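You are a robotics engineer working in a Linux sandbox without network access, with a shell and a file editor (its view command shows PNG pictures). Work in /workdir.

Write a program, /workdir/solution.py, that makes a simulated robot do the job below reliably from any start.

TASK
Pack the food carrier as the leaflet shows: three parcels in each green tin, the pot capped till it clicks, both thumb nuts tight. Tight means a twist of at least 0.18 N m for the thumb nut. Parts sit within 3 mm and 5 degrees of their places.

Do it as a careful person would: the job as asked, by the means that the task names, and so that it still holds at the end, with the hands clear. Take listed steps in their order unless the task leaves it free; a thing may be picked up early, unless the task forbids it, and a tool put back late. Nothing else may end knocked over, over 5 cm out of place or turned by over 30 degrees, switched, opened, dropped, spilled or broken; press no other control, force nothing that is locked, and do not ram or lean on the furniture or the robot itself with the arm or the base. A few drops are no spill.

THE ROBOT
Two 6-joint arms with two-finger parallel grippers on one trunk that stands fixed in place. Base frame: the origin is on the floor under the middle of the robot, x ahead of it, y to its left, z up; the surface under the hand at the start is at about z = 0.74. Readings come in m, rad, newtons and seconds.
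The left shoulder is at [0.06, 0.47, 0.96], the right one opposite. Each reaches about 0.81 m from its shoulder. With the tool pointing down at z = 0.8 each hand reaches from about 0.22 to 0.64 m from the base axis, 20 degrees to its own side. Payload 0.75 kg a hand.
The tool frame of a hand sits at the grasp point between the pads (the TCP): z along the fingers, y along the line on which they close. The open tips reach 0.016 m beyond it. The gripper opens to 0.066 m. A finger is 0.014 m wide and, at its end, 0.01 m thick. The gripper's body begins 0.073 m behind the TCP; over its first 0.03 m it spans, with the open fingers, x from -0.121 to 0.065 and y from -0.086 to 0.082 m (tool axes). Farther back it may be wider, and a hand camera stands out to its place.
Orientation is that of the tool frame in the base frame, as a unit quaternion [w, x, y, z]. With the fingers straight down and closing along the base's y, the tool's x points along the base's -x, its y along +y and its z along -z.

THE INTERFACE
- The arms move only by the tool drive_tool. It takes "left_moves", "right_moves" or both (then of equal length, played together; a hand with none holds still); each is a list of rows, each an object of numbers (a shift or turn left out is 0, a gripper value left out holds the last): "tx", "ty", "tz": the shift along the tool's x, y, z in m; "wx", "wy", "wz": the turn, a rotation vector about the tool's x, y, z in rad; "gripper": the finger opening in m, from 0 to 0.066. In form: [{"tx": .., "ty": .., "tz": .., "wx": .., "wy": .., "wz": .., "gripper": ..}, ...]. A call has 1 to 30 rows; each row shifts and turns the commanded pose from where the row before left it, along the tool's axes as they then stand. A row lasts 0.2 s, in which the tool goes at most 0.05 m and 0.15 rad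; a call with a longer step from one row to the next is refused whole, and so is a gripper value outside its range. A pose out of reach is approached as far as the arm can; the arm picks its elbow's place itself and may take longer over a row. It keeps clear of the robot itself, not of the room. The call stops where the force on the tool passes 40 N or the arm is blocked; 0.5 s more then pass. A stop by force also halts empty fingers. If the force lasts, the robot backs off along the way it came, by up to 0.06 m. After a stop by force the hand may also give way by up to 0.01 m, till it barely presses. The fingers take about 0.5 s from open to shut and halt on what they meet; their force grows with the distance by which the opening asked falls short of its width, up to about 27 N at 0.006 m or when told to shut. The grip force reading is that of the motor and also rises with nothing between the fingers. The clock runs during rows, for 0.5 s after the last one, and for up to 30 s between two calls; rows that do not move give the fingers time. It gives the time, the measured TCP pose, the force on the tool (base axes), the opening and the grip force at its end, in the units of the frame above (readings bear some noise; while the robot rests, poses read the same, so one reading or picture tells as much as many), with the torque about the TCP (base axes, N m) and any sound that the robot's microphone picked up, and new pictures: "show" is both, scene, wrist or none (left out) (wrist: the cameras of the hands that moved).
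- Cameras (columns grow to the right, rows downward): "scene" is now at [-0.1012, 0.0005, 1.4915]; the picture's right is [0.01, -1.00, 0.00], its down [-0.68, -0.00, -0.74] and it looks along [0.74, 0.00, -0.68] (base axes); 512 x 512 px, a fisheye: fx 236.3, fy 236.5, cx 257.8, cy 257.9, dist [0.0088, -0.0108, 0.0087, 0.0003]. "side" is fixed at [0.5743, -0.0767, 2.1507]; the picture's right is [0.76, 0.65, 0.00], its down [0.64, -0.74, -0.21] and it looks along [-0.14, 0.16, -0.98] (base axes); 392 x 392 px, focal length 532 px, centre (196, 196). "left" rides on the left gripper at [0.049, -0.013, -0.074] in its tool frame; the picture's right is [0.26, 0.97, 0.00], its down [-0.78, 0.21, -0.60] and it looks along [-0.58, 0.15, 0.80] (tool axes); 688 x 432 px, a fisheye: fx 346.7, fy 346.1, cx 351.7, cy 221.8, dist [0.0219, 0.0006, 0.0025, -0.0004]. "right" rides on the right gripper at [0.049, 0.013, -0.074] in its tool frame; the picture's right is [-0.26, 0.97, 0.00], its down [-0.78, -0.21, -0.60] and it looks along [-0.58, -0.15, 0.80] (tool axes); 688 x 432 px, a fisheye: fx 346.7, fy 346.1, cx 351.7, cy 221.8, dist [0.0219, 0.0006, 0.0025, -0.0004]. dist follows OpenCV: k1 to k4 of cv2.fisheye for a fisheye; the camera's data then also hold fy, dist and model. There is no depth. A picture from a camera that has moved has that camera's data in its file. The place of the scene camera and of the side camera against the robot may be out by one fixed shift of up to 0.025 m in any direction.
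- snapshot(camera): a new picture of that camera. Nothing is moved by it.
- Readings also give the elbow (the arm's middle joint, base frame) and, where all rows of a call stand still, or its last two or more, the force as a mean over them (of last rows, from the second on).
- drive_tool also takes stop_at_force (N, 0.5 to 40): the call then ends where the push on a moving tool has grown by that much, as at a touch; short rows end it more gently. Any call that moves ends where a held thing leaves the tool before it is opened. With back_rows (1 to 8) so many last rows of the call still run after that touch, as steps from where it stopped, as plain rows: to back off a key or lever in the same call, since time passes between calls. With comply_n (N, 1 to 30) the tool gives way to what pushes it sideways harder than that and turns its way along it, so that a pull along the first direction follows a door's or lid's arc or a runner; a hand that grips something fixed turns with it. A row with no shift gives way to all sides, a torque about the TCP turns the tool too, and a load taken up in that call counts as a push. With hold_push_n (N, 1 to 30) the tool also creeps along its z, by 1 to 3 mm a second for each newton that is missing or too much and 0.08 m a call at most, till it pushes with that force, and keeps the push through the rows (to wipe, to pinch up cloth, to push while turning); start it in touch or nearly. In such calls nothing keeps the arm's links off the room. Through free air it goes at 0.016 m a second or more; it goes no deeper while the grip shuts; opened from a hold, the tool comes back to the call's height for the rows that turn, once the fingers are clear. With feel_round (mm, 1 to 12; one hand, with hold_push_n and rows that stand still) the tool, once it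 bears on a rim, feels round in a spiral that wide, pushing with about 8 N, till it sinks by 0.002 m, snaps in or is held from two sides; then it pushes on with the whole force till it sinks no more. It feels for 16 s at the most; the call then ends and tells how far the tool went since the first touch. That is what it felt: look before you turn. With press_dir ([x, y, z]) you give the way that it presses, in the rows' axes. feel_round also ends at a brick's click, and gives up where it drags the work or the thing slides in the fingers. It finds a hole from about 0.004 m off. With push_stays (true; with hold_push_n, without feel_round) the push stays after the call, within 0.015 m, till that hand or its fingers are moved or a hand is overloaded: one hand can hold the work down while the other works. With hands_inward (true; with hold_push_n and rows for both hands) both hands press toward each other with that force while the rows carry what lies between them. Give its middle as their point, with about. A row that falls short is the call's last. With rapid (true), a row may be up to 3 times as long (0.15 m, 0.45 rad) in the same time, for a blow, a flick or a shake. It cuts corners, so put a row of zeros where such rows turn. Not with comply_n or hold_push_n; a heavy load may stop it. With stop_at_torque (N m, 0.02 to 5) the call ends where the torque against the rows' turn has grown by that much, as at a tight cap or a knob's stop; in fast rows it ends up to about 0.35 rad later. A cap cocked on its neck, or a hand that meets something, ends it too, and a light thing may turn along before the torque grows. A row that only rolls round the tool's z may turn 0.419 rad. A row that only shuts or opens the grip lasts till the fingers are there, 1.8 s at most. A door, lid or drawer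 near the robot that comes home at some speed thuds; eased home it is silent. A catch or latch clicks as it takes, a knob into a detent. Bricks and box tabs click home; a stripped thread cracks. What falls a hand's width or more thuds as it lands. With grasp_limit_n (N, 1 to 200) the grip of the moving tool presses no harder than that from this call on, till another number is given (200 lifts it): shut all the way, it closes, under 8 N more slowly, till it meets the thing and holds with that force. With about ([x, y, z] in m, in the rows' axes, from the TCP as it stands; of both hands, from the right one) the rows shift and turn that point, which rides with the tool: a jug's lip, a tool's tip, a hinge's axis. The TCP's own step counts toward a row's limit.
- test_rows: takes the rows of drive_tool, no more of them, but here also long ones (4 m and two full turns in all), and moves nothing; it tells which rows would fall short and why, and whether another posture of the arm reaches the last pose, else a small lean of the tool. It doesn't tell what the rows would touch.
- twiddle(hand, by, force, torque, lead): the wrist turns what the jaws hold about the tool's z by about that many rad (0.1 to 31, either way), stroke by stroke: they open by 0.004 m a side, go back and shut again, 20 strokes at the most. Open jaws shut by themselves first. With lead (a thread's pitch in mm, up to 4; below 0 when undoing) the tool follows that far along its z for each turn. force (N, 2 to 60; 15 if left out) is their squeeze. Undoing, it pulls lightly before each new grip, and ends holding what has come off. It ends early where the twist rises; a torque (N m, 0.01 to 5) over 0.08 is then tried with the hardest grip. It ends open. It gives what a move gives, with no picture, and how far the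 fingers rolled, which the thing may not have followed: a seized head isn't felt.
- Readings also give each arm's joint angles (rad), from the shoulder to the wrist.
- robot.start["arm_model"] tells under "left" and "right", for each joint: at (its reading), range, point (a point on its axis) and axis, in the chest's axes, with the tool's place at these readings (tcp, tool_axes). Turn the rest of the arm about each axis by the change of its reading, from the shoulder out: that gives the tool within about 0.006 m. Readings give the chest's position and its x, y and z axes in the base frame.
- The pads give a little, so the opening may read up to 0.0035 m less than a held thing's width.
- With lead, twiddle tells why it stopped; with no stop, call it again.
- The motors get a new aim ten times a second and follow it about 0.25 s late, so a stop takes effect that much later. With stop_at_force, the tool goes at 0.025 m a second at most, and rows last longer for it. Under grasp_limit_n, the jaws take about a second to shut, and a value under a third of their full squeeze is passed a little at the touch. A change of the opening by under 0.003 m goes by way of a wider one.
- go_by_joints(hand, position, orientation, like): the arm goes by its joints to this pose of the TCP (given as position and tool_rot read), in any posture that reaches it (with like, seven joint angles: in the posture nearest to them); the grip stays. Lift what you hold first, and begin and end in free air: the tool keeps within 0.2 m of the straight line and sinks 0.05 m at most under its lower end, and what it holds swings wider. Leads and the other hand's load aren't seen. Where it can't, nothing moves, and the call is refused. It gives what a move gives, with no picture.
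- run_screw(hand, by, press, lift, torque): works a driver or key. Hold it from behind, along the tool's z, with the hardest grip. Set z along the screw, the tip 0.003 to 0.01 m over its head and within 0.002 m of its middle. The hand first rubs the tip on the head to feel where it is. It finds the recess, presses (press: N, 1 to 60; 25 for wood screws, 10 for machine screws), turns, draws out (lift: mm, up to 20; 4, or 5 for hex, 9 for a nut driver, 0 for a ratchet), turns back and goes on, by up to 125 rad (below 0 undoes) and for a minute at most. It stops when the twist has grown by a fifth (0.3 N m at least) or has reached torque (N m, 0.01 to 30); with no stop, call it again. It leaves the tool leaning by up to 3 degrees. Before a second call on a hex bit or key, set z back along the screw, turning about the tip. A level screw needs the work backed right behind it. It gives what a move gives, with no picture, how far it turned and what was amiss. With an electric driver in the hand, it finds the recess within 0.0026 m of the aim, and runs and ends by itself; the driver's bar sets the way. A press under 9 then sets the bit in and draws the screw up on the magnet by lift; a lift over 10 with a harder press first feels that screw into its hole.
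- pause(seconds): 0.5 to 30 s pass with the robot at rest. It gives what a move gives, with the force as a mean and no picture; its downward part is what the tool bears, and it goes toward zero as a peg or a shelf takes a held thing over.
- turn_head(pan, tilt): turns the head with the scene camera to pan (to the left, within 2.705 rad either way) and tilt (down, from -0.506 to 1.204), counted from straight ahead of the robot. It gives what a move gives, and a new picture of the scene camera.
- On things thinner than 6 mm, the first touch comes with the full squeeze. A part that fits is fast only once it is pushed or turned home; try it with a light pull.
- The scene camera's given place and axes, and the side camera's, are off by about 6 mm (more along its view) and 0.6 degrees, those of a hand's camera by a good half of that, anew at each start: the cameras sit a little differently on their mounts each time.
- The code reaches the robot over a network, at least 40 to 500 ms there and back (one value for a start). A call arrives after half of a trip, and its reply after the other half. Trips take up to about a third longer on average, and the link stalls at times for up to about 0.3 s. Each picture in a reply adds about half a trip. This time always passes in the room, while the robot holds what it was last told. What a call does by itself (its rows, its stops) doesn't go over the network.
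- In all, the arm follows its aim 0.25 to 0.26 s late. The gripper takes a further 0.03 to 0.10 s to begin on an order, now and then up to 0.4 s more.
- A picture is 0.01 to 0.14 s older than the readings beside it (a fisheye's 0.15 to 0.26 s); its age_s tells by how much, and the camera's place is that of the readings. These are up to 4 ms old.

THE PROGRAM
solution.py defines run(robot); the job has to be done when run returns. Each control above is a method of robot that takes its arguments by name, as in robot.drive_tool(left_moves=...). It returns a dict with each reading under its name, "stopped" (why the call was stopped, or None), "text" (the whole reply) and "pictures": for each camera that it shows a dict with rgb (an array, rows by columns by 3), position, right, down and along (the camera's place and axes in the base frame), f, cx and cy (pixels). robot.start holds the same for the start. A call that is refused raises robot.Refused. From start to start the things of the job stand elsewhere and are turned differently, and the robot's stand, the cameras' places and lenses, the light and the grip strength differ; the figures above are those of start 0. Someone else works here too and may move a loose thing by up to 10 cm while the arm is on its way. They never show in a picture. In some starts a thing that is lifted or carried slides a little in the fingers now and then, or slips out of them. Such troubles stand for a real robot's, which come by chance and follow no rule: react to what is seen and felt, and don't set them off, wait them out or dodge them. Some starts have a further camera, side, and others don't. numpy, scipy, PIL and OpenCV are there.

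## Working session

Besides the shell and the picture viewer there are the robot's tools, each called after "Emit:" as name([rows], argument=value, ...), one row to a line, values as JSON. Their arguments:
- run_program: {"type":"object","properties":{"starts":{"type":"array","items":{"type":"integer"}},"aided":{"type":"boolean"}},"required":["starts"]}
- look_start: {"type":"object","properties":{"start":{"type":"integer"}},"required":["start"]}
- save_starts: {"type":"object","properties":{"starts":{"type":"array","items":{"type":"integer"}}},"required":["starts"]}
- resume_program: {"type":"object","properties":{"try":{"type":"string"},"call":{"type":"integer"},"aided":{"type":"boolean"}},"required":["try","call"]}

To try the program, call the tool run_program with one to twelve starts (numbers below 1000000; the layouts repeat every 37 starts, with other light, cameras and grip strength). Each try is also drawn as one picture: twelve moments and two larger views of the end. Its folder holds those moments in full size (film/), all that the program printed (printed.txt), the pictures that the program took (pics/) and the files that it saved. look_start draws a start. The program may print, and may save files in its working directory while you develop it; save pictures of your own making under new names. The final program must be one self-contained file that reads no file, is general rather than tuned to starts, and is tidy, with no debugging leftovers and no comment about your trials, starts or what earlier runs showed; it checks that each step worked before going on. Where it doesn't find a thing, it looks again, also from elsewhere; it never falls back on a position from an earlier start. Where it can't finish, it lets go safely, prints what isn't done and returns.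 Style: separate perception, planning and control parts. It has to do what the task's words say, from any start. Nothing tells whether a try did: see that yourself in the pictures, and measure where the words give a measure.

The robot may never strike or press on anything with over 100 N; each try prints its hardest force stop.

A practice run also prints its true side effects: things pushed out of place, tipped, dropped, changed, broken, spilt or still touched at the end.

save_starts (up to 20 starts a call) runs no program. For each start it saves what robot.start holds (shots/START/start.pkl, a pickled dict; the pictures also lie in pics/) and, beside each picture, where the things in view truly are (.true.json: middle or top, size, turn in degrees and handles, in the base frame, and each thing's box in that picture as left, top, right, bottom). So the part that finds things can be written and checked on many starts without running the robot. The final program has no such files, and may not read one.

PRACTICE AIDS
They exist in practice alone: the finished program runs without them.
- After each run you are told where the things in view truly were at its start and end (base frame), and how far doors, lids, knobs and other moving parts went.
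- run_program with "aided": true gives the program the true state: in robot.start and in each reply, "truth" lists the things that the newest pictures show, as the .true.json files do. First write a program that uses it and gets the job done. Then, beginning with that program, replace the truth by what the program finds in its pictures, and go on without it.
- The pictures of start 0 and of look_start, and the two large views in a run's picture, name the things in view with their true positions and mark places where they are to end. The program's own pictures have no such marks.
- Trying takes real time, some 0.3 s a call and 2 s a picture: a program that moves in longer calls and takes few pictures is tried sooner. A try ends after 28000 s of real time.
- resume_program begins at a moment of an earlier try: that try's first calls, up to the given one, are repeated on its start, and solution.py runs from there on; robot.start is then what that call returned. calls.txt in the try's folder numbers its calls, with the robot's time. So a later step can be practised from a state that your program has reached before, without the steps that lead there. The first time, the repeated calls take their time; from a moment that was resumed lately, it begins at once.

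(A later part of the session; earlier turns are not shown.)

```bash
cd /workdir && cat src/n_handle.py src/m_arm.py
```

```text
# ======================================================================================
# Control: looking, picking up and putting down
# ======================================================================================

# Poses of the tool for the survey and for waiting: x, y, z, and yaw and pitch in degrees.
SURVEY_VIEWS = {
    'left': [(0.32, 0.15, 1.02, 0, -10), (0.42, 0.05, 0.97, 80, 0), (0.48, 0.30, 0.97, 90, 0), (0.34, 0.45, 1.02, 0, -15),
             (0.46, 0.62, 0.97, -80, 0), (0.46, 0.36, 1.0, -150, 0), (0.32, 0.40, 0.96, -80, 0)],
    'right': [(0.33, -0.30, 1.02, 0, -15), (0.48, -0.25, 0.97, 10, 0), (0.48, -0.25, 0.97, 90, 0), (0.32, -0.22, 0.97, 90, 0),
              (0.32, -0.03, 0.97, 75, 10), (0.32, -0.03, 1.02, 0, -10), (0.44, -0.10, 0.98, -70, 0)],
}
WAITING = {'left': (0.33, 0.5, 1.03, 0, 0), 'right': (0.3, -0.35, 1.03, 0, 0)}


def tool_at(x, y, z, yaw, pitch):
    return tool_down((x, y, z), yaw * DEG, pitch * DEG)


class Hands:
    """Both arms, of which one works while the other waits, and the thing that it holds."""

    def __init__(self, robot, scene):
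        self.arms = {name: Arm(robot, name) for name in ('left', 'right')}
        self.planner = Planner({name: arm.camera for name, arm in self.arms.items()})
        self.scene, self.arm = scene, self.arms['right']
        self.held, self.grip = None, None

    @property
    def reach(self):
        return self.planner.reaches[self.arm.name]

    def clear_of(self, tool, z):
        """The pose, raised as far as is needed to keep the hand above this height."""
        return raised(tool, max(0.0, z - apply(tool, hand_points(self.arm.name, round(self.arm.opening, 3)))[:, 2].min()))

    def room(self, without=None, focus=None):
        return Room(self.scene.ground, [thing for thing in self.scene.things if thing is not without], focus)

    def free_spots(self, thing):
        """Where there is room to set a thing down."""
        radius = max(thing.kind.half_size) + 22 * MM * (thing.kind in ROUND_PARTS)
        spots = self.scene.ground.free_spots(radius + 8 * MM)
        return spots[self.room(thing).gaps(spots[:, None] + UP * 12 * MM + circle(radius, 0, 24)[0]) > 16 * MM]

    # ---- Moves

    def check(self):
        if self.held:
            self.held.pose = self.arm.pose @ inverse(self.grip)
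            if self.arm.opening < HANDLING[self.held.kind].widths[0]:
                raise Trouble(f'the {self.held.kind.name} has slipped out of the fingers')
        if self.arm.stopped:
            raise Trouble(f'the {self.arm.name} arm {self.arm.stopped}')

    def move(self, *goals, **options):
        self.arm.move(*goals, **options)
        self.check()

    def rise(self, height):
        self.arm.rebase()
        self.move(self.reach.drawn_in(raised(self.arm.pose, height)[None])[0], pace=0.5)

    def nudge(self, goal):
        self.arm.trim(goal[:3, 3] - self.arm.pose[:3, 3])
        self.arm.rebase()
        self.check()

    def lower(self, goal, tolerance=1.5 * MM):
        """Goes slowly down to a pose, and makes up for what the arm misses of its height unless it has touched something."""
        self.move(goal, pace=0.25)
        for leniency in (1, 1.4, 1.7, 1.7, 1.7):
            excess = self.arm.pose[2, 3] - goal[2, 3]
            if -2 * tolerance < excess < leniency * tolerance or excess > 0 and self.arm.bearing > 12:
                break
            self.arm.rebase()
            if excess < 0:
                self.move(raised(goal, 4 * MM), goal, pace=0.1)
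            else:
                self.nudge(goal)
        if self.arm.pose[2, 3] - goal[2, 3] > 3.5 * MM:
            raise Trouble(f'something is in the way of the {self.arm.name} hand')

    def settle(self, goal, tolerance):
        """Brings the tool onto a pose that it is near. Each try comes slowly from above, so that the joints lag alike.

        Where the joints run more freely than is allowed for, the tool overshoots; a plain shift then takes that back.
        """
        last = np.zeros(3)
        for _ in range(5):
            self.arm.rebase()
            error = difference(self.arm.pose, goal)
            if np.hypot(*error[:2]) + 0.03 * np.linalg.norm(error[3:]) < tolerance:
                break
            if dot(error[:3], last) < -(3 * MM) ** 2:
                self.nudge(goal)
            else:
                self.move(raised(goal, 4 * MM), goal, pace=0.1)
            last = error[:3]
        self.arm.rebase()

    def way_to(self, goal, opening=None, carried=None):
        """Legs to a pose that keep clear of all that is known and that the robot says it can follow, or None.

        The robot judges by the fingers as they stand, so these are set first.
        """
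        arm, (thing, grip) = self.arm, carried or (self.held, self.grip)
        if opening is not None:
            arm.open_to(opening)
        body, room = hand_points(arm.name, round(arm.opening, 3)), self.room(thing)
        if thing:
            body = np.vstack([body, apply(inverse(grip), foot_points(thing.kind))])
        for stops in ([arm.aimed, goal], [arm.aimed, tool_at(*WAITING[arm.name]), goal]):
            legs = [leg for start, end in zip(stops, stops[1:]) for leg in route(self.reach, room, body, start, end, self.held is not None)]
            if arm.reaches(*legs):
                return legs
        return None

    def travel(self, *choices, opening=None):
        """Goes to the first of these poses that there is a way to."""
        for goal in choices:
            legs = self.way_to(goal, opening)
            if legs:
                self.arm.follow(*legs)
                self.check()
                return self.arm.rebase()
        raise Trouble(f'the {self.arm.name} arm cannot go there')

    def park(self):
        self.travel(tool_at(*WAITING[self.arm.name]))

    def use(self, name):
        if self.arm.name != name:
            self.park()
            self.arm = self.arms[name]

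    # ---- Looks

    def look_from(self, *choices):
        self.travel(*choices, opening=WIDEST_OPENING)
        return self.arm.look()

    def look_at(self, point, distance, yaw, aside=18 * DEG):
        return self.look_from(*self.planner.views(self.arm.name, self.room(), point, distance, yaw, aside))

    def survey(self):
        survey = Survey([arm.camera for arm in self.arms.values()])
        for name, views in SURVEY_VIEWS.items():
            self.use(name)
            for view in views:
                survey.add(self.look_from(tool_at(*view), raised(tool_at(*view), 20 * MM)))
                for arm in self.arms.values():
                    arm.rebase()
        self.scene.chart(survey)

    def search(self, kind, near):
        """Finds a thing: first round the point where it was last known, then all over the table."""
        names = sorted(self.arms, key=lambda name: flat_distance(self.arms[name].chain.shoulder, near) - 0.15 * (name == self.arm.name))
        spot, outward = np.r_[near[:2], self.scene.level(kind, near)], self.planner.reaches[names[0]].outward(near)
        looks = [(names[0], self.planner.views(names[0], self.room(), spot, 0.3, outward + swing * DEG)) for swing in (0, 80, -80)]
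        looks += [(name, [tool_at(*view)]) for name in names for view in SURVEY_VIEWS[name]]
        for name, views in looks:
            self.use(name)
            views = [view for view in views[:2] if self.way_to(view, WIDEST_OPENING)]
            thing = views and self.scene.discover(self.look_from(views[0]), kind, near)
            if thing:
                note_thing('found', thing)  #dev
                return thing
        raise Missing(f'no {kind.name} can be found')

    def find_again(self, thing):
        self.scene.loose.remove(thing)
        try:
            thing.pose = self.search(thing.kind, thing.position).pose
        finally:
            self.scene.loose.append(thing)
        if thing.kind is NUT and not self.scene.is_at_rod(thing.position):
            self.examine(thing)

    def examine(self, nut):
        """Finds which way up a nut lies, by one look from above and one at a slant."""
        middle = apply(nut.pose, NUT_MIDDLE)
        outward = self.reach.outward(middle)
        slanting = [view for aside in (55, 35, 15) for view in self.planner.views(self.arm.name, self.room(), middle, 0.19, outward, aside * DEG)]
        pictures = [self.look_from(*slanting), self.look_at(middle, 0.16, outward + 70 * DEG)]
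        nut.pose = fallen_nut(pictures, np.r_[middle[:2], self.scene.level(NUT, middle)])[1].pose
        note_thing('examined', nut, np.arccos(nut.pose[2, 2]) / DEG)  #dev

    def inspect(self):
        """A picture of the carrier from above, by which its pose is brought up to date."""
        self.use('left')
        for swing, distance in ((0, 0.15), (0, 0.24), (60 * DEG, 0.24)):
            frame = self.scene.frame
            outward = self.reach.outward(frame.position)
            yaw = outward + wrapped(yaw_of(frame.pose) + np.pi / 2 + swing - outward, np.pi)
            picture = self.look_at(frame.position + UP * S.rod_z, distance, yaw, 17 * DEG)
            if self.scene.follow_carrier(picture):
                note_thing('frame', frame)  #dev
                return picture
        raise Trouble('the carrier is not where it was')

    def confirm(self, thing, picture, spread, least=0.4):
        if not refit(picture, [thing], spread, least=least):
            raise Trouble(f'the {thing.kind.name} is not where it was')

    def measure_held(self):
        """Finds how the thing sits in the fingers. Returns the picture, with what the thing hides marked."""
        arm, thing = self.arm, self.held
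        picture, thing.pose = arm.look(), arm.pose @ inverse(self.grip)
        if not refit_held(picture, thing, apply(arm.pose, (PAD_X, 0, FINGERTIP_Z - 4 * MM))):
            raise Trouble(f'the {thing.kind.name} has shifted in the fingers')
        self.grip = inverse(thing.pose) @ arm.pose
        note_thing('held', thing)  #dev
        outline = foot_points(thing.kind)
        picture.hide(apply(thing.pose, np.vstack([outline, outline + UP * thing.kind.level])))
        return picture

    # ---- Gripping

    def pick_up(self, thing, grip):
        arm, way, large = self.arm, HANDLING[thing.kind], thing.kind in ROUND_PARTS
        tool, above = thing.pose @ grip, thing.kind.height - way.tips + 10 * MM
        if large:
            picture = self.look_at(thing.position + UP * thing.kind.level, 0.25, np.arctan2(-tool[0, 1], tool[1, 1]), 20 * DEG)
        else:
            picture = self.look_from(*(raised(tool, height * MM) @ pose(-UP * 30 * MM) for height in (30, 55, 80)))
        self.confirm(thing, picture, spread_of(5, 0.3, 0.1, 5))
        note_thing('seen', thing)  #dev
        if large:
            self.travel(raised(thing.pose @ grip, above), opening=way.opening)
        else:
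            self.move(raised(thing.pose @ grip, above), pace=0.6, opening=way.opening)
        self.confirm(thing, arm.look(), spread_of(2, 0.3, 0.1, 0.3 if large else 2), 0.15)
        note_thing('near', thing)  #dev
        self.settle(raised(thing.pose @ grip, above), 2 * MM)
        self.lower(thing.pose @ grip, min(0.7 * way.tips, 2 * MM))
        arm.grip(0.0, grasp_limit_n=way.force)
        if not way.widths[0] < arm.opening < way.widths[1]:
            raise Trouble(f'the fingers missed the {thing.kind.name}')
        self.held, self.grip = thing, inverse(thing.pose) @ arm.pose
        self.move(raised(thing.pose @ grip, 35 * MM), pace=0.5)
        self.measure_held()

    def let_go(self, play=12 * MM):
        """Opens the fingers and draws them up. If they then prove to be wedged in something, they go back and try with less play."""
        self.check()
        arm, width, release = self.arm, self.arm.opening, self.arm.pose
        opening, self.held = min(width + play, WIDEST_OPENING), None
        arm.grip(opening)
        self.rise(45 * MM)
        if arm.opening < opening - 0.8 * MM:
            self.move(raised(release, 2 * MM), pace=0.25)
            arm.grip(width + 1 * MM)
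            self.rise(45 * MM)

    def set_down(self, rest):
        thing = self.held
        self.travel(raised(rest @ self.grip, 20 * MM))
        with contextlib.suppress(Trouble):
            self.measure_held()
        self.move(self.clear_of(rest @ self.grip, self.scene.ground.level(rest[:3, 3])), pace=0.25)
        self.let_go()
        thing.pose = upright(*thing.position[:2], rest[2, 3], yaw_of(thing.pose))

    def choose(self, thing, transfers):
        """The first of these transfers whose poses the robot says that it reaches, or None."""
        way = HANDLING[thing.kind]
        for transfer in transfers:
            self.use(transfer.arm)
            ends = (thing.pose, way.opening), (transfer.goal, way.widths[1])
            if all(self.way_to(placed @ transfer.grip, opening, (thing, transfer.grip)) for placed, opening in ends):
                return transfer
        return None

    def stand_up(self, nut):
        """Turns a nut that has toppled upright, a quarter turn at a time."""
        for _ in range(4):
            transfer = self.choose(nut, self.planner.turnings(nut, self.room(nut), self.free_spots(nut)))
            if transfer is None:
                break
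            note('turning', transfer.arm, transfer.cost, 'to', np.arccos(transfer.goal[2, 2]) / DEG, transfer.goal[:3, 3] * 1e3)  #dev
            self.pick_up(nut, transfer.grip)
            self.set_down(transfer.goal)
            self.find_again(nut)
            if not is_toppled(nut):
                return
        raise Trouble('the thumb nut cannot be stood upright')

    def fetch(self, thing, placings):
        """Gets a thing into the left hand, in stages if need be. Returns the goal that suits the grip."""
        for stage in range(6):
            if is_toppled(thing):
                self.stand_up(thing)
            if stage < 2 and self.planner.is_awkward(thing) and self.pull(thing):
                continue
            transfer = self.choose(thing, self.planner.transfers(thing, placings, self.room(thing, thing.position), self.free_spots(thing)))
            if transfer:
                note('plan', thing.kind.name, transfer.arm, 'relay' if transfer.is_relay else 'direct', transfer.cost, 'tilt', tilt_of(transfer.grip) / DEG, 'grip', transfer.grip[:3, 3] * 1e3, 'goal', transfer.goal[:3, 3] * 1e3)  #dev
                self.pick_up(thing, transfer.grip)
                if not transfer.is_relay:
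                    return transfer.goal
                self.set_down(transfer.goal)
            elif not self.pull(thing):
                break
        raise Trouble(f'the {thing.kind.name} is out of reach')

    def come_free(self):
        """Ends with an empty hand in free air, whatever went wrong. A thing that is still held is set down."""
        arm, thing = self.arm, self.held
        arm.hold_still()
        if thing and arm.opening > HANDLING[thing.kind].widths[0]:
            self.rise(10 * MM)
            self.set_down(self.planner.resting_place(arm.name, thing, self.grip, self.room(thing), self.free_spots(thing)))
        else:
            self.held = None
            if arm.opening > 1 * MM and arm.squeeze > 5:
                arm.grip(min(arm.opening + 6 * MM, WIDEST_OPENING))
            self.rise(50 * MM)

    # ---- Work with shut fingertips

    def touch_on(self, thing, point):
        """The best pose in which the shut fingertips touch a point on a thing and can press on, or None."""
        tools = self.planner.touches(self.arm.name, point, self.room(thing, point))[1]
        return next((tool for tool in tools if self.way_to(raised(tool, -10 * MM), 0.0)), None)

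    def poise(self, thing, point):
        """Brings the shut fingertips just over a point on a thing. Returns the pose in which they would touch it."""
        tool = self.touch_on(thing, point)
        if tool is None:
            raise Trouble(f'the fingertips cannot get at the {thing.kind.name}')
        self.travel(raised(tool, 30 * MM), opening=0.0)
        self.move(raised(tool, 10 * MM), pace=0.4)
        self.settle(raised(tool, 10 * MM), 1.5 * MM)
        return tool

    def press(self, thing, point):
        """Presses ever harder on a point of a thing till it clicks."""
        arm, clicks, tool = self.arm, self.arm.clicks, self.poise(thing, point)
        for depth in np.array([4, 7, 10, 13]) * MM:
            arm.move(raised(tool, -depth), pace=0.15)
            if arm.clicks > clicks or arm.stopped:
                break
        self.move(raised(tool, 40 * MM), pace=0.4)

    def slide(self, thing, point, shift):
        """Bears lightly on a point of a thing and draws it along. The arm rises once it is under way, so it aims deeper then."""
        arm, tool = self.arm, raised(self.poise(thing, point), -3 * MM)
        self.move(tool, pace=0.15)
        start, share = arm.pose[:3, 3], min(1.0, 20 * MM / np.linalg.norm(shift))
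        sunk = raised(tool, -0.25 * share * np.linalg.norm(shift))
        arm.follow([shifted(sunk, share * shift), shifted(sunk, shift)], pace=0.2)
        self.check()
        for _ in range(3):
            rest = (start + shift - arm.pose[:3, 3]) * (1, 1, 0)
            if 0.5 * MM < np.linalg.norm(rest) < 5 * MM:
                arm.trim(rest)
        note_thing('slid', thing, (arm.pose[:3, 3] - start) * 1e3)  #dev
        thing.pose = shifted(thing.pose, shift)
        self.rise(40 * MM)

    def pull(self, thing):
        """Slides a thing that lies too far away or too near the robot to where it can be gripped. Returns whether there was a way to."""
        name, shift = self.planner.pull(thing, self.room(thing, thing.position), self.scene.ground)
        if name is None:
            return False
        self.use(name)
        if self.touch_on(thing, top_of(thing)) is None:
            return False
        note('pull', thing.kind.name, name, shift * 1e3)  #dev
        self.confirm(thing, self.look_at(thing.position, 0.2, self.reach.outward(thing.position), 30 * DEG), spread_of(5, 0.3, 0.1, 5))
        note_thing('seen', thing)  #dev
        self.slide(thing, top_of(thing), shift)
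        self.find_again(thing)
        return True


# ======================================================================================
# Control: moving an arm
# ======================================================================================

class Trouble(Exception):
    """A step did not go as planned."""


class Missing(Exception):
    """A part is nowhere to be seen."""


class Arm:
    """Moves one arm along true poses of its tool, and keeps what it last reported."""

    ROW_KEYS = ('tx', 'ty', 'tz', 'wx', 'wy', 'wz')
    ROW_SHIFT, ROW_TURN, MOST_ROWS = 28 * MM, 0.09, 30
    EASING = (0.57, 0.86, 1.0)

    def __init__(self, robot, name):
        start = robot.start
        self.robot, self.name, self.clicks = robot, name, 0
        chest = pose(start['chest position'], Rotation.from_matrix(np.array(start['chest axes']).T).as_matrix())
        self.chain = Chain(start['arm_model'][name], chest)
        self._read(start)
        self.camera = HandCamera(self.chain, start['pictures'][name], self.joints)
        self.aim, self.lead = self.joints, np.zeros(6)

    def _read(self, reply):
        joints = np.array(reply[f'{self.name}_joint angles'])[self.chain.used]
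        tool, jacobian = self.chain.forward(joints)
        self.joints = joints + np.linalg.pinv(jacobian[:3]) @ (reply[f'{self.name}_position'] - tool[:3, 3])
        self.opening, self.squeeze = reply[f'{self.name}_grip_width'], reply[f'{self.name}_finger_force']
        self.stopped = reply.get('stopped') or ('fell short' if 'hand out of reach' in reply.get('text', '') else None)
        self.clicks += any(sound in str(reply.get('heard')) for sound in ('snap', 'click'))
        self.bearing = reply[f'{self.name}_force'][2]
        self.twist = -dot(np.array(reply[f'{self.name}_wrist_torque']), tool[:3, 2])
        self.force, self.text = np.array(reply[f'{self.name}_force']), reply.get('text', '')  #dev

    @property
    def pose(self):
        return self.chain.true_forward(self.joints)[0]

    @property
    def aimed(self):
        return self.chain.true_forward(self.aim)[0]

    def rebase(self):
        """From now on, moves are counted from where the tool has got to."""
        self.aim = self.joints

    def _span(self, step):
        """How many rows a step takes at the full pace."""
        return max(np.linalg.norm(step[:3]) / self.ROW_SHIFT, np.linalg.norm(step[3:]) / self.ROW_TURN, 1e-6)

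    def _spaced(self, leg, pace):
        """The poses of a leg, one a row, with a gentle start and stop."""
        steps = [difference(b, a) for a, b in zip(leg, leg[1:])]
        way = np.r_[0, np.cumsum([self._span(step) for step in steps])]
        shares = np.linspace(0, 1, int(np.ceil(way[-1] / pace)) + 1)[1:]
        places = np.interp(way[-1] * shares * (0.3 + 0.7 * shares * (3 - 2 * shares)), way, np.arange(len(leg)))
        return [nudged(leg[k], steps[k] * (place - k)) for place in places for k in [min(int(place), len(steps) - 1)]]

    def _command(self, joints, lead):
        """The pose to ask for. Friction makes each joint trail, the shoulder more the farther the arm reaches."""
        reach = flat_distance(self.chain.forward(joints)[0][:3, 3], self.chain.shoulder)
        return self.chain.forward(joints + lead * np.array([0.1, 0.1 + 1.35 * reach, 0.4, 0.08, 0.2, 0.12]) * DEG)[0]

    def _commands(self, legs, pace):
        """The poses to ask for along these legs, each a list of poses, and the aim and lead that they leave."""
        aim, lead, tool = self.aim, self.lead, self.aimed
        commands = [self._command(aim, lead)]
        for leg in legs:
            for tool in self._spaced([tool, *leg], pace):
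                joints = self.chain.solve(tool, aim)
                if joints is None or np.abs(joints - aim).max() > 0.45:
                    raise Trouble(f'the {self.name} arm has no smooth way there')
                aim, lead = joints, np.clip(lead + (joints - aim) / (0.05 * DEG), -1, 1)
                last = commands[-1]
                step = difference(self._command(aim, lead), last)
                count = int(np.ceil(self._span(step) / (1.4 * pace)))
                commands += [nudged(last, step * share) for share in np.linspace(0, 1, count + 1)[1:]]
        step = difference(commands[-1], commands[-2])
        commands[-1:] = [nudged(commands[-2], step * share) for share in self.EASING]
        return commands, aim, lead

    def _rows(self, commands):
        steps = [inverse(a) @ b for a, b in zip(commands, commands[1:])]
        return [dict(zip(self.ROW_KEYS, map(float, np.r_[step[:3, 3], rotvec_of(step)]))) for step in steps]

    def reaches(self, *legs):
        """Whether the robot says that it can follow these legs."""
        try:
            commands = self._commands(legs, 1.0)[0]
            picks = np.unique(np.rint(np.linspace(0, len(commands) - 1, self.MOST_ROWS + 1)).astype(int))
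            reply = self.robot.test_rows(**{f'{self.name}_moves': self._rows([commands[k] for k in picks])})
        except (Trouble, self.robot.Refused):
            return False
        note('test', reply['text'][:300] if 'every row is in reach' not in reply['text'] else 'ok')  #dev
        return 'every row is in reach' in reply['text']

    def _drive(self, rows, **options):
        for first in range(0, len(rows), self.MOST_ROWS):
            try:
                self._read(self.robot.drive_tool(**{f'{self.name}_moves': rows[first:first + self.MOST_ROWS]}, **options))
            except self.robot.Refused as refusal:
                self.stopped = f'was refused: {refusal}'
            note_move(self)  #dev
            if self.stopped:
                self.rebase()
                break

    def follow(self, *legs, pace=1.0, opening=None, **options):
        commands, self.aim, self.lead = self._commands(legs, pace)
        rows = self._rows(commands)
        if opening is not None:
            rows[0]['gripper'] = opening
        self._drive(rows + [{}], **options)

    def move(self, *goals, **options):
        self.follow(*([goal] for goal in goals), **options)

    def trim(self, shift):
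        """Shifts the pose that is asked for, with no regard to friction."""
        self._drive([dict(zip(self.ROW_KEYS, map(float, shift @ self.pose[:3, :3])))])

    def relax(self):
        """Takes back what was asked for on account of friction, so that the joints do not creep on."""
        commands, self.lead = [self._command(self.aim, lead) for lead in (self.lead, np.zeros(6))], np.zeros(6)
        self._drive(self._rows(commands))
        self.rebase()

    def roll_to(self, angle, step=0.4, **options):
        """Turns the last joint alone."""
        count = int(np.ceil(abs(self.aim[5] - angle) / step))
        rows = [{'wz': float(self.aim[5] - angle) / count} for _ in range(count)]
        self.aim = np.r_[self.aim[:5], angle]
        self._drive(rows + [{}], **options)

    def hold_still(self):
        """Takes new readings at rest, and counts further moves from there."""
        self._drive([{}])
        self.rebase()

    def grip(self, opening, **options):
        self._drive([{'gripper': opening}, {}], **options)

    def open_to(self, opening):
        if abs(self.opening - opening) > 1.5 * MM:
            self.grip(opening)

    def look(self):
        rgb = self.robot.snapshot(camera=self.name)['pictures'][self.name]['rgb']
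        picture = Picture(self.camera, rgb, self.joints, self.opening)
        note_picture(picture)  #dev
        return picture
```

```bash
cd /workdir && cat src/l_plan.py src/l_room.py
```

```text
# ======================================================================================
# Planning: grips, views and relays
# ======================================================================================

ANY_YAW = tuple(np.arange(0, 360, 15) * DEG)
BOTH_WAYS = (0.0, np.pi)
FINGERTIP_Z, PAD_X = 16 * MM, 3.5 * MM
FINGERTIP = np.array([6 * MM, 0, FINGERTIP_Z])


@dataclass(frozen=True)
class Handling:
    """How a kind of part is gripped. A hold is (x, y, yaw, cost); the turns are those that leave the part the same."""
    holds: tuple
    turns: tuple
    tips: float
    opening: float
    widths: tuple
    force: float
    easy_pitch: float = 30 * DEG
    rolls: tuple = (0.0,)
    easy_roll: float = 15 * DEG
    pad_x: float = PAD_X


def wall_holds(angles):
    """On a tin's wall at these angles from the ear behind the hand, with the tool's y toward the tin's middle."""
    return tuple((*heading(ear + angle * DEG)[:2] * 64.5 * MM, ear + (angle + 90) * DEG, ((angle - 90) / 45) ** 2)
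                 for angle in angles for ear in BOTH_WAYS)


def middle_holds(yaws, offsets=(0.0,)):
    return tuple((x, 0.0, yaw, (x / (14 * MM)) ** 2) for yaw in yaws for x in offsets)


TIN_HANDLING = Handling(wall_holds(range(35, 120, 10)), BOTH_WAYS, 13 * MM, 28 * MM, (1.5 * MM, 7 * MM), 200, 15 * DEG)
HANDLING = {
    GREEN_TIN: TIN_HANDLING,
    SAUCE_TIN: TIN_HANDLING,
    LID: Handling(middle_holds(BOTH_WAYS), BOTH_WAYS, 29 * MM, 34 * MM, (4 * MM, 18 * MM), 200, 25 * DEG, tuple(np.arange(-30, 31, 10) * DEG)),
    PARCEL: Handling(middle_holds(BOTH_WAYS, np.arange(-15, 16, 5) * MM), BOTH_WAYS, 6 * MM, 42 * MM, (20 * MM, 33 * MM), 15,
                     rolls=(-12 * DEG, 0.0, 12 * DEG), easy_roll=7 * DEG),
    POT: Handling(middle_holds(ANY_YAW), ANY_YAW, 11 * MM, 64 * MM, (38 * MM, 51 * MM), 15, 20 * DEG),
    CAP: Handling(middle_holds(ANY_YAW), ANY_YAW, 1.2 * MM, 66 * MM, (49 * MM, 58 * MM), 200, 15 * DEG),
    NUT: Handling(middle_holds(ANY_YAW), ANY_YAW, 6 * MM, 42 * MM, (20 * MM, 28 * MM), 20, pad_x=1 * MM),
}


@functools.cache
def grips_of(kind):
    """The tool's poses on a part, in the part's axes, and the cost of each."""
    way, grips, costs = HANDLING[kind], [], []
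    tips = np.array(list(itertools.product((-2 * MM, 9 * MM), (-way.opening / 2, way.opening / 2), [FINGERTIP_Z])))
    for (x, y, yaw, cost), pitch, roll in itertools.product(way.holds, np.arange(-35, 51, 5) * DEG, way.rolls):
        tool = pose(rotation=turn(heading(yaw) * roll)) @ tool_down((0, 0, 0), yaw, pitch)
        pad, heights = apply(tool, (way.pad_x, 0, FINGERTIP_Z - 4 * MM)), apply(tool, tips)[:, 2]
        grips.append(shifted(tool, (x - pad[0], y - pad[1], max(way.tips - heights.mean(), min(way.tips, 2.5 * MM) - heights.min()))))
        costs.append(cost + (pitch / way.easy_pitch) ** 2 + (roll / way.easy_roll) ** 2)
    return np.array(grips), np.array(costs)


def top_of(thing):
    return thing.position + UP * thing.kind.height


def cramping(point):
    """A cost for lying so near the robot's platform that the hand has little room."""
    return max(0.0, (PLATFORM_FRONT_X + 90 * MM - point[0]) / (10 * MM)) ** 2


# Grips round the middle of a nut from all sides, which let the wrist turn it over about the closing line.
TURNING_GRIPS = np.array([tool_down(NUT_MIDDLE, yaw, pitch) @ pose((-PAD_X, 0, 3 * MM - FINGERTIP_Z))
                          for yaw in BOTH_WAYS for pitch in np.arange(-150, 151, 5) * DEG])


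def leaning(tools):
    """A cost for a hand's pitch, which is infinite where its body would come too near the table."""
    pitch = np.arctan2(-tools[..., 2, 0], -tools[..., 2, 2])
    return np.where((pitch > -41 * DEG) & (pitch < 51 * DEG), (pitch / (30 * DEG)) ** 2, np.inf)


@dataclass
class Transfer:
    """Which arm takes a thing with which grip, and where the thing is to go."""
    cost: float
    arm: str
    grip: np.ndarray
    goal: np.ndarray
    is_relay: bool = False


def by_cost(transfers):
    return sorted((transfer for transfer in transfers if np.isfinite(transfer.cost)), key=lambda transfer: transfer.cost)


class Planner:
    """Chooses grips, spots to pass things on, and camera poses."""

    RELAY_COST, AWKWARD_COST, MOST_POSES = 3.0, 6.0, 2400

    def __init__(self, cameras):
        self.cameras = cameras
        self.reaches = {name: Reach(camera.chain) for name, camera in cameras.items()}

    def hidden_ear(self, grips):
        """For each grip on a tin, by how many pixels the ear behind the hand lies outside the left camera's picture."""
        camera = self.cameras['left']
        ears = np.array([apply(inverse(grip @ camera.mount.pose), (np.sign(grip[0, 0]) * S.rod_x, 0, S.ear_z)) for grip in grips])
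        pixels = camera.lens.pixels(ears)
        return np.maximum(20 - pixels, pixels + 20 - camera.lens.size).max(1).clip(0)

    def strain(self, name, tools):
        """The strain at these poses and a little above them."""
        reach = self.reaches[name]
        return np.maximum(reach.strain(tools), reach.strain(tools + pose(UP * 60 * MM) - np.eye(4)))

    def with_crowding(self, name, tools, costs, room, opening, beyond=2.0):
        """Adds a cost for coming near obstacles. Poses that cost so much more than the best one are ruled out."""
        total, order = np.full(len(tools), np.inf), np.argsort(costs)
        order = order[np.isfinite(costs[order])]
        if len(order) > self.MOST_POSES:
            order = order[(np.arange(self.MOST_POSES) ** (np.log(len(order)) / np.log(self.MOST_POSES))).astype(int)]
        for first in range(0, len(order), 200):
            chosen = order[first:first + 200]
            if costs[chosen[0]] > total.min() + beyond:
                break
            gaps = room.gaps(points_of(self.reaches[name], tools[chosen], hand_points(name, opening)))
            total[chosen] = costs[chosen] + np.where(gaps > 0, 8 * np.exp(-gaps / (4 * MM)), 20 - gaps / MM)
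        return total

    def cheapest(self, tools, costs, room, opening):
        """For each row of the left tool's poses, the cost and the index of the one that is best, crowding included."""
        rows, best = np.arange(len(tools))[:, None], np.argsort(costs, 1)[:, :3]
        totals = self.with_crowding('left', tools[rows, best].reshape(-1, 4, 4), costs[rows, best].ravel(), room, opening, np.inf).reshape(best.shape)
        return totals.min(1), best[rows[:, 0], totals.argmin(1)]

    def placings(self, kind, goals, room, opening, steepest):
        """For each grip of the left hand, the cost of the best way to put a part at one of these goals, and that goal."""
        grips, costs = grips_of(kind)
        if kind in TINS:
            costs = costs + (self.hidden_ear(grips) / (60 if kind is GREEN_TIN else 4)) ** 2
        tools, costs = goals @ grips[:, None], np.where(np.arccos(-grips[:, 2, 2].clip(-1, 1)) < steepest, costs, np.inf)
        totals, best = self.cheapest(tools, costs[:, None] + self.strain('left', tools), room, opening)
        return totals, goals[best]

    def transfers(self, thing, placings, room, spots):
        """Ways to bring a thing to its goal or nearer to it, the best first."""
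        way, (grips, costs), (placing_costs, goals) = HANDLING[thing.kind], grips_of(thing.kind), placings
        tools = thing.pose @ grips
        direct = self.with_crowding('left', tools, self.strain('left', tools) + placing_costs, room, way.opening)
        found = [Transfer(direct[k], 'left', grips[k], goals[k]) for k in np.argsort(direct)[:12]]
        if direct.min() > self.RELAY_COST + placing_costs.min():
            rests, onward = self.rests(thing, spots, placing_costs, room)
            for name in self.reaches:
                picks = self.with_crowding(name, tools, self.strain(name, tools) + costs, room, way.opening)
                chosen = np.argsort(picks)[:80]
                pairs = (rests[:, None] @ grips[chosen]).reshape(-1, 4, 4)
                totals = self.strain(name, pairs) + (onward[:, None] + picks[chosen] + self.RELAY_COST).ravel()
                totals = self.with_crowding(name, pairs, totals, room, way.opening)
                found += [Transfer(totals[k], name, grips[chosen[k % len(chosen)]], rests[k // len(chosen)], True)
                          for k in np.argsort(totals)[:240:24]]
        return by_cost(found)

    def rests(self, thing, spots, placing_costs, room):
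        """Poses in which a thing could wait for the left hand, and what it would cost from each."""
        left = self.reaches['left'].shoulder
        spots = spots[flat_distance(spots, left) < flat_distance(thing.position, left) + 20 * MM]
        spots = spots[np.argsort(flat_distance(spots, thing.position) + 8 * np.maximum(flat_distance(spots, left) - 0.52, 0))]
        spots = np.vstack([spots[:60:3], spots[np.argsort(flat_distance(spots, thing.position) + flat_distance(spots, self.reaches['right'].shoulder)
                                                          + 2.5 * flat_distance(spots, left).clip(0.52))][:120:4]])
        rests = np.array([upright(*spot, yaw_of(thing.pose) + yaw) for spot in spots for yaw in np.arange(0, 360, 30) * DEG]).reshape(-1, 4, 4)
        usable = np.argsort(placing_costs)[:60]
        tools = rests[:, None] @ grips_of(thing.kind)[0][usable]
        onward = self.cheapest(tools, self.strain('left', tools) + placing_costs[usable], room, HANDLING[thing.kind].opening)[0]
        return rests, np.minimum(onward, placing_costs.min() + 8 + 60 * (flat_distance(rests[:, :3, 3], left) - 0.5).clip(0))

    def turnings(self, nut, room, spots):
        """Ways to set a toppled nut down upright, or else on its side and handy for that, the best first."""
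        def effort(name, poses):
            return self.strain(name, poses[:, None] @ TURNING_GRIPS) + leaning(poses[:, None] @ TURNING_GRIPS)

        opening, spins = HANDLING[NUT].opening, np.array([upright(0, 0, 0, yaw) for yaw in (ANY_YAW if nut.pose[2, 2] < -0.7 else [0])])
        spots = spots[np.argsort(flat_distance(spots, nut.position))][:600:20]
        places = np.array([upright(*spot, yaw) for spot in spots for yaw in ANY_YAW[::2]]).reshape(-1, 4, 4)
        onward = np.min([effort(name, places @ LYING)[:, np.isfinite(leaning(TURNING_GRIPS))].min(1) for name in self.reaches], 0)
        rests, onward = np.vstack([places, places @ LYING]), np.r_[np.zeros(len(places)), onward + 10]
        found = []
        for name in self.reaches:
            tools = (nut.pose @ spins[:, None] @ TURNING_GRIPS).reshape(-1, 4, 4)
            picks = self.with_crowding(name, tools, effort(name, nut.pose @ spins).ravel(), room, opening, np.inf).reshape(len(spins), -1)
            totals = effort(name, rests) + picks.min(0) + (onward + flat_distance(rests[:, :3, 3], nut.position) / 0.1)[:, None]
            totals = self.with_crowding(name, (rests[:, None] @ TURNING_GRIPS).reshape(-1, 4, 4), totals.ravel(), room, opening)
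            for k in np.argsort(totals)[:60:6]:
                rest, grip = divmod(k, len(TURNING_GRIPS))
                spin = spins[picks[:, grip].argmin()]
                found.append(Transfer(totals[k], name, spin @ TURNING_GRIPS[grip], rests[rest] @ inverse(spin), True))
        return by_cost(found)

    def resting_place(self, name, thing, grip, room, spots):
        """Where a held thing can best be set down."""
        spots = spots[np.argsort(flat_distance(spots, thing.position))][:300:3]
        way_up = pose(UP * 12 * MM, thing.pose[:3, :3]) @ pose(-NUT_MIDDLE) if is_toppled(thing) else pose()
        rests = np.array([upright(*spot, yaw) @ way_up for spot in spots for yaw in ANY_YAW[::2]]).reshape(-1, 4, 4)
        costs = self.strain(name, rests @ grip) + flat_distance(rests[:, :3, 3], thing.position) / 0.1
        costs = self.with_crowding(name, rests @ grip, costs, room, HANDLING[thing.kind].opening)
        return rests[costs.argmin()]

    def touches(self, name, point, room):
        """The least cost of putting a hand's shut fingertips on a point from above, and a few poses for that, the best first."""
        outward = self.reaches[name].outward(point)
        angles = np.array(list(itertools.product(np.arange(-90, 91, 15), np.arange(-25, 46, 5)))) * DEG
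        tools = np.array([tool_down(point, outward + swing, pitch) @ pose(-FINGERTIP) for swing, pitch in angles])
        costs = self.strain(name, tools) + (angles[:, 0] / (60 * DEG)) ** 2 + (angles[:, 1] / (20 * DEG)) ** 2
        costs = self.with_crowding(name, tools, costs, room, 0.0)
        return costs.min(), [tools[k] for k in np.argsort(costs)[:40:5] if np.isfinite(costs[k])]

    def grip_cost(self, name, kind, placed):
        grips, costs = grips_of(kind)
        return (self.strain(name, placed @ grips) + costs).min() + cramping(placed[:3, 3])

    def is_awkward(self, thing):
        """Whether a thing had better be slid elsewhere before it is gripped. A nut is apt to topple at that."""
        return thing.kind is not NUT and min(self.grip_cost(name, thing.kind, thing.pose) for name in self.reaches) > self.AWKWARD_COST

    def pull(self, thing, room, ground):
        """The arm that can slide a thing to where it is easier to grip, and the shift; both None if there is no such way."""
        best = np.inf, (None, None)
        for name, reach in self.reaches.items() if thing.kind in (PARCEL, CAP, NUT) else ():
            effort = self.touches(name, top_of(thing), room)[0]
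            direction = 0.0 if cramping(thing.position) else reach.outward(thing.position) + np.pi
            for swing, length in itertools.product(np.arange(-45, 46, 15) * DEG, np.arange(40, 181, 20) * MM):
                shift = length * heading(direction + swing)
                core, way = (apply(thing.pose, foot_points(thing.kind) * size) + shift * np.linspace(0.2, 1, 12)[:, None, None] for size in (0.7, 1))
                if np.isfinite(effort) and ground.is_flat(core).all() and room.gaps(way + UP * 2 * MM).min() > 3 * MM:
                    cost = effort + length / 0.05 + min(20, self.grip_cost(name, thing.kind, shifted(thing.pose, shift)))
                    best = min(best, (cost, (name, shift)), key=lambda entry: entry[0])
        return best[1]

    def views(self, name, room, point, distance, yaw, aside=18 * DEG):
        """A few poses from which a hand's camera sees a point from this distance and about along this yaw, the best first."""
        sight = self.cameras[name].mount.pose[:3, 3] * (1, 0.5, 1) + distance * np.array([-np.sin(aside), 0, np.cos(aside)])
        angles = np.array(list(itertools.product(np.arange(-180, 180, 15), np.arange(-15, 51, 5)))) * DEG
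        tools = np.array([tool_down(point, yaw + swing, pitch) @ pose(-sight) for swing, pitch in angles])
        costs = self.reaches[name].strain(tools) + (angles[:, 0] / (50 * DEG)) ** 2 + (angles[:, 1] / (20 * DEG) + 0.5) ** 2
        gaps = room.gaps(points_of(self.reaches[name], tools, hand_points(name, WIDEST_OPENING)))
        costs += np.where((gaps > 15 * MM) & (tools[:, 2, 3] > TABLE_Z + 50 * MM), 0, np.inf)
        return [tools[k] for k in np.argsort(costs)[:40:10] if np.isfinite(costs[k])]


# ======================================================================================
# Planning: what an arm reaches, and what it has to keep clear of
# ======================================================================================

class Reach:
    """Which tool poses suit an arm. Its methods take stacks of poses."""

    def __init__(self, chain):
        self.chain = chain
        shoulder, elbow, wrist = chain.points[[1, 2, 4]]
        self.upper, self.fore, self.hand = np.linalg.norm([elbow - shoulder, wrist - elbow, chain.tool[:3, 3] - wrist], axis=1)
        self.longest = 0.977 * (self.upper + self.fore)

    @property
    def shoulder(self):
        return self.chain.base.pose[:3, 3]

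    def outward(self, point):
        return np.arctan2(*(point - self.shoulder)[1::-1])

    def wrists(self, tools):
        """Where the wrist is, seen from the shoulder."""
        return tools[..., :3, 3] - self.hand * tools[..., :3, 2] - self.shoulder

    def forearms(self, tools):
        wrists = self.wrists(tools)
        span = np.linalg.norm(wrists, axis=-1, keepdims=True)
        dip = np.arccos(np.clip((span ** 2 + self.fore ** 2 - self.upper ** 2) / (2 * span * self.fore), -1, 1)) - np.arcsin(wrists[..., 2:] / span)
        return unit(wrists * (1, 1, 0)) * np.cos(dip) - UP * np.sin(dip)

    def wrist_angles(self, tools):
        """The forearm's roll, the wrist's bend and the hand's twist."""
        forearms, fingers, closing = self.forearms(tools), tools[..., :3, 2], tools[..., :3, 1]
        hinge = unit(np.cross(forearms, fingers))
        roll, bend = np.arccos(np.clip([dot(hinge, unit(np.cross(UP, forearms))), dot(forearms, fingers)], -1, 1))
        return roll, bend, np.arctan2(dot(np.cross(closing, hinge), fingers), dot(closing, hinge))

    def strain(self, tools):
        """A cost that rises toward each of the arm's limits and is infinite beyond them."""
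        wrists, (roll, bend, twist) = self.wrists(tools), self.wrist_angles(tools)
        ranges = [(np.linalg.norm(wrists, axis=-1), 0.5, self.longest), (flat_distance(wrists, 0), 0.34, 0.19), (roll, 0, 75 * DEG),
                  (bend, 45 * DEG, 14 * DEG), (bend, 95 * DEG, 116 * DEG), (np.abs(twist), 90 * DEG, 160 * DEG)]
        shares = np.maximum([(value - easy) / (limit - easy) for value, easy, limit in ranges], 0)
        return np.where(shares.max(0) < 1, 2 * (shares ** 4).sum(0), np.inf)

    def bearings(self, tool):
        """The wrist's bearing from the shoulder, and the hand's yaw counted so that it never winds past the wrist's stops."""
        x, y, _ = self.wrists(tool)
        rough = np.arctan2(y, x) + self.wrist_angles(tool)[2]
        return np.arctan2(y, x), rough + wrapped(np.arctan2(-tool[0, 1], tool[1, 1]) - rough)

    def sweep(self, start, goal):
        """Poses from one to the other, on an arc round the shoulder and at the start's height."""
        (bearing, yaw), (last_bearing, last_yaw) = self.bearings(start), self.bearings(goal)
        radius, last_radius = flat_distance(self.wrists(np.array([start, goal])), 0)
        rest = rotvec_of(turn(UP * (yaw - last_yaw)) @ goal[:3, :3] @ start[:3, :3].T)
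        count = 2 + int(max(flat_distance(start[:3, 3], goal[:3, 3]) / 0.015, abs(last_yaw - yaw) / 0.1, np.linalg.norm(rest) / 0.1))
        tools = []
        for share in np.linspace(0, 1, count):
            rotation = turn(UP * (last_yaw - yaw) * share) @ turn(rest * share) @ start[:3, :3]
            wrist = self.shoulder + heading(bearing + (last_bearing - bearing) * share) * (radius + (last_radius - radius) * share)
            tools.append(at_height(pose(wrist + self.hand * rotation[:, 2], rotation), start[2, 3]))
        return np.array(tools)

    def drawn_in(self, tools):
        """These poses, each drawn toward the shoulder as far as is needed to reach it."""
        wrists, tools = self.wrists(tools), tools.copy()
        beyond = flat_distance(wrists, 0) - np.sqrt((self.longest + 3 * MM) ** 2 - wrists[:, 2] ** 2)
        tools[:, :3, 3] -= unit(wrists * (1, 1, 0)) * np.maximum(beyond, 0)[:, None]
        return tools


def slab(z, x_from, x_to, y_from, y_to):
    """Points that fill a level rectangle; it is given in mm."""
    x, y = (np.linspace(a, b, 1 + int(np.ceil(abs(b - a) / 7))) for a, b in ((x_from, x_to), (y_from, y_to)))
    return np.array(list(itertools.product(x, y, [z]))) * MM


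@functools.cache
def hand_points(name, opening):
    """Points on those faces of a hand that can meet something below it, in the tool's axes."""
    sections = [(16, -3, 10, 10), (6, -5, 11, 10), (-6, -9, 13, 11), (-20, -14, 17, 17), (-40, -24, 26, 24), (-60, -30, 30, 28)]
    finger = np.vstack([slab(z, a, b, 0, thickness) for z, a, b, thickness in sections]) + (0, opening / 2, 0)
    lens = -13 if name == 'left' else 13
    rail = [slab(-73, -24, 24, -84, 84),
            *(slab(z, side * x, side * x, -84, 84) for z, x in ((-79, 28), (-86, 31), (-93, 34), (-98, 38)) for side in (-1, 1))]
    camera = [slab(-68, 42, 65, lens - 14, lens + 14), slab(-85, 30, 65, lens - 20, lens + 20), slab(-120, 45, 65, -35, 35)]
    box = [slab(-90, -105, -95, -25, 25), slab(-96, -88, -88, -25, 25), slab(-98, -81, -45, -25, 25), slab(-108, -120, -112, -25, 25)]
    return np.vstack([finger, finger * (1, -1, 1), *rail, *camera, *box])


@dataclass(frozen=True)
class Solid:
    """An upright box with round edges, or a ring, as a part of a thing."""
    radius: float
    top: float
    x: float = 0.0
    y: float = 0.0
    half_x: float = 0.0
    half_y: float = 0.0
    hollow: float = -1.0

    def gaps(self, points):
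        x, y, z = points.T
        along, across = np.maximum(np.abs(x - self.x) - self.half_x, 0), np.maximum(np.abs(y - self.y) - self.half_y, 0)
        distance = np.sqrt(along ** 2 + across ** 2)
        return np.maximum(np.maximum(distance - self.radius, self.hollow - distance), z - self.top)


def at_both_rods(radius, top):
    return [Solid(radius, top, side * S.rod_x) for side in (-1, 1)]


TIN_SOLIDS = [Solid(67 * MM, 38 * MM), *at_both_rods(S.ear_r, S.ear_z)]
TIN_FROM_INSIDE = [Solid(85 * MM, 38 * MM, hollow=66 * MM)]
SOLIDS = {
    FRAME: [Solid(S.plate_r, S.plate_z), *at_both_rods(13 * MM, S.plate_z), *at_both_rods(5 * MM, S.rod_z)],
    GREEN_TIN: TIN_SOLIDS,
    SAUCE_TIN: TIN_SOLIDS,
    LID: [Solid(67 * MM, 14 * MM), Solid(7 * MM, 44 * MM, half_x=36 * MM), *at_both_rods(S.ear_r, S.lid_ear_z)],
    PARCEL: [Solid(2 * MM, 17 * MM, half_x=31 * MM, half_y=12.5 * MM)],
    POT: [Solid(S.pot_r, 26 * MM)],
    CAP: [Solid(S.cap_r, 10 * MM)],
    NUT: [Solid(S.nut_r, 16 * MM)],
}


@functools.cache
def foot_points(kind):
    """Points that fill a part's underside."""
    grid = slab(0, -88, 88, -66, 66) if kind in ROUND_PARTS else slab(0, -33, 33, -33, 33)
    return grid[np.min([solid.gaps(grid) for solid in SOLIDS[kind]], 0) < 4 * MM]


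class Room:
    """The obstacles on the table, for a hand that works at the focus."""

    AMPLE = 27 * MM

    def __init__(self, ground, things, focus=None):
        self.leaflet, self.bodies = ground and ground.leaflet, []
        for thing in things:
            inside = focus is not None and thing.kind in TINS and flat_distance(focus, thing.position) < 55 * MM
            self.bodies.append((thing.pose, TIN_FROM_INSIDE if inside else SOLIDS[thing.kind]))
        if ground:
            (x, y), top = TRAY_HALF_SIZE - 3 * MM, TRAY_RIM_Z - TABLE_Z
            self.bodies.append((ground.tray, [rim for side in (-1, 1) for rim in (
                Solid(3 * MM, top, x=side * x, half_y=y), Solid(3 * MM, top, y=side * y, half_x=x))]))

    def gaps(self, points):
        """How far each row of points stays from all obstacles."""
        flat = points.reshape(-1, 3)
        (x, y, z), gaps = flat.T.astype(np.float32), np.full(len(flat), self.AMPLE)
        for placed, solids in self.bodies:
            extent = max(np.hypot(abs(s.x) + s.half_x, abs(s.y) + s.half_y) + s.radius for s in solids) + self.AMPLE
            near = np.flatnonzero(z < float(placed[2, 3] + max(s.top for s in solids) + self.AMPLE))
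            near = near[(x[near] - placed[0, 3]) ** 2 + (y[near] - placed[1, 3]) ** 2 < extent ** 2]
            local = apply(inverse(placed), flat[near])
            gaps[near] = np.min([gaps[near]] + [solid.gaps(local) for solid in solids], 0)
        gaps = np.minimum(gaps, np.maximum(x - PLATFORM_FRONT_X, z - PLATFORM_TOP_Z))
        if self.leaflet is not None:
            x, y, z = apply(inverse(self.leaflet), flat).T
            sides = z * np.sin(LEAFLET_LEAN) - x * np.cos(LEAFLET_LEAN), np.abs(y) - LEAFLET_HALF_WIDTH, z - LEAFLET_HEIGHT
            gaps = np.minimum(gaps, np.max(sides, 0))
        return gaps.reshape(points.shape[:-1]).min(-1)


def points_of(reach, tools, body):
    """Where the points of a body that rides on the tool are at each of these poses, with those of the forearm's underside."""
    forearms = reach.forearms(tools)[:, None]
    side = unit(np.cross(UP, forearms))
    axis = reach.shoulder + reach.wrists(tools)[:, None] - forearms * np.linspace(0, 0.2, 11)[:, None]
    forearm = [axis + np.cross(side, forearms) * 35 * MM + side * offset for offset in (-25 * MM, 0, 25 * MM)]
    return np.concatenate([body @ np.swapaxes(tools[:, :3, :3], 1, 2) + tools[:, None, :3, 3], *forearm], 1)


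def route(reach, room, body, start, goal, low, margin=25 * MM):
    """The legs from one pose to another: up, across and down. A low route stays no higher than is needed."""
    tools = reach.sweep(start, goal)
    heights = np.full(len(tools), min(start[2, 3], goal[2, 3]))
    heights[[0, -1]] = start[2, 3], goal[2, 3] + 12 * MM
    if not low:
        climb = 15 * MM * np.arange(len(tools))
        heights = np.minimum(heights.max(), np.minimum(heights[0] + climb, heights[-1] + climb[::-1]))
        heights[[0, -1]] = start[2, 3], goal[2, 3] + 12 * MM
    for _ in range(30):
        tools[:, 2, 3] = heights
        short = room.gaps(points_of(reach, reach.drawn_in(tools), body)) < margin
        if not short.any():
            break
        heights += short * 10 * MM
    heights = np.minimum(np.maximum.accumulate(heights), np.maximum.accumulate(heights[::-1])[::-1])
    ahead = np.abs(np.arange(len(tools))[:, None] - np.arange(len(tools)))
    tools[:, 2, 3] = (heights - 15 * MM * np.maximum(ahead - 2, 0)).max(1)
    tools = reach.drawn_in(tools)
    return [[tools[0]], list(tools[1:]), [goal]]
```

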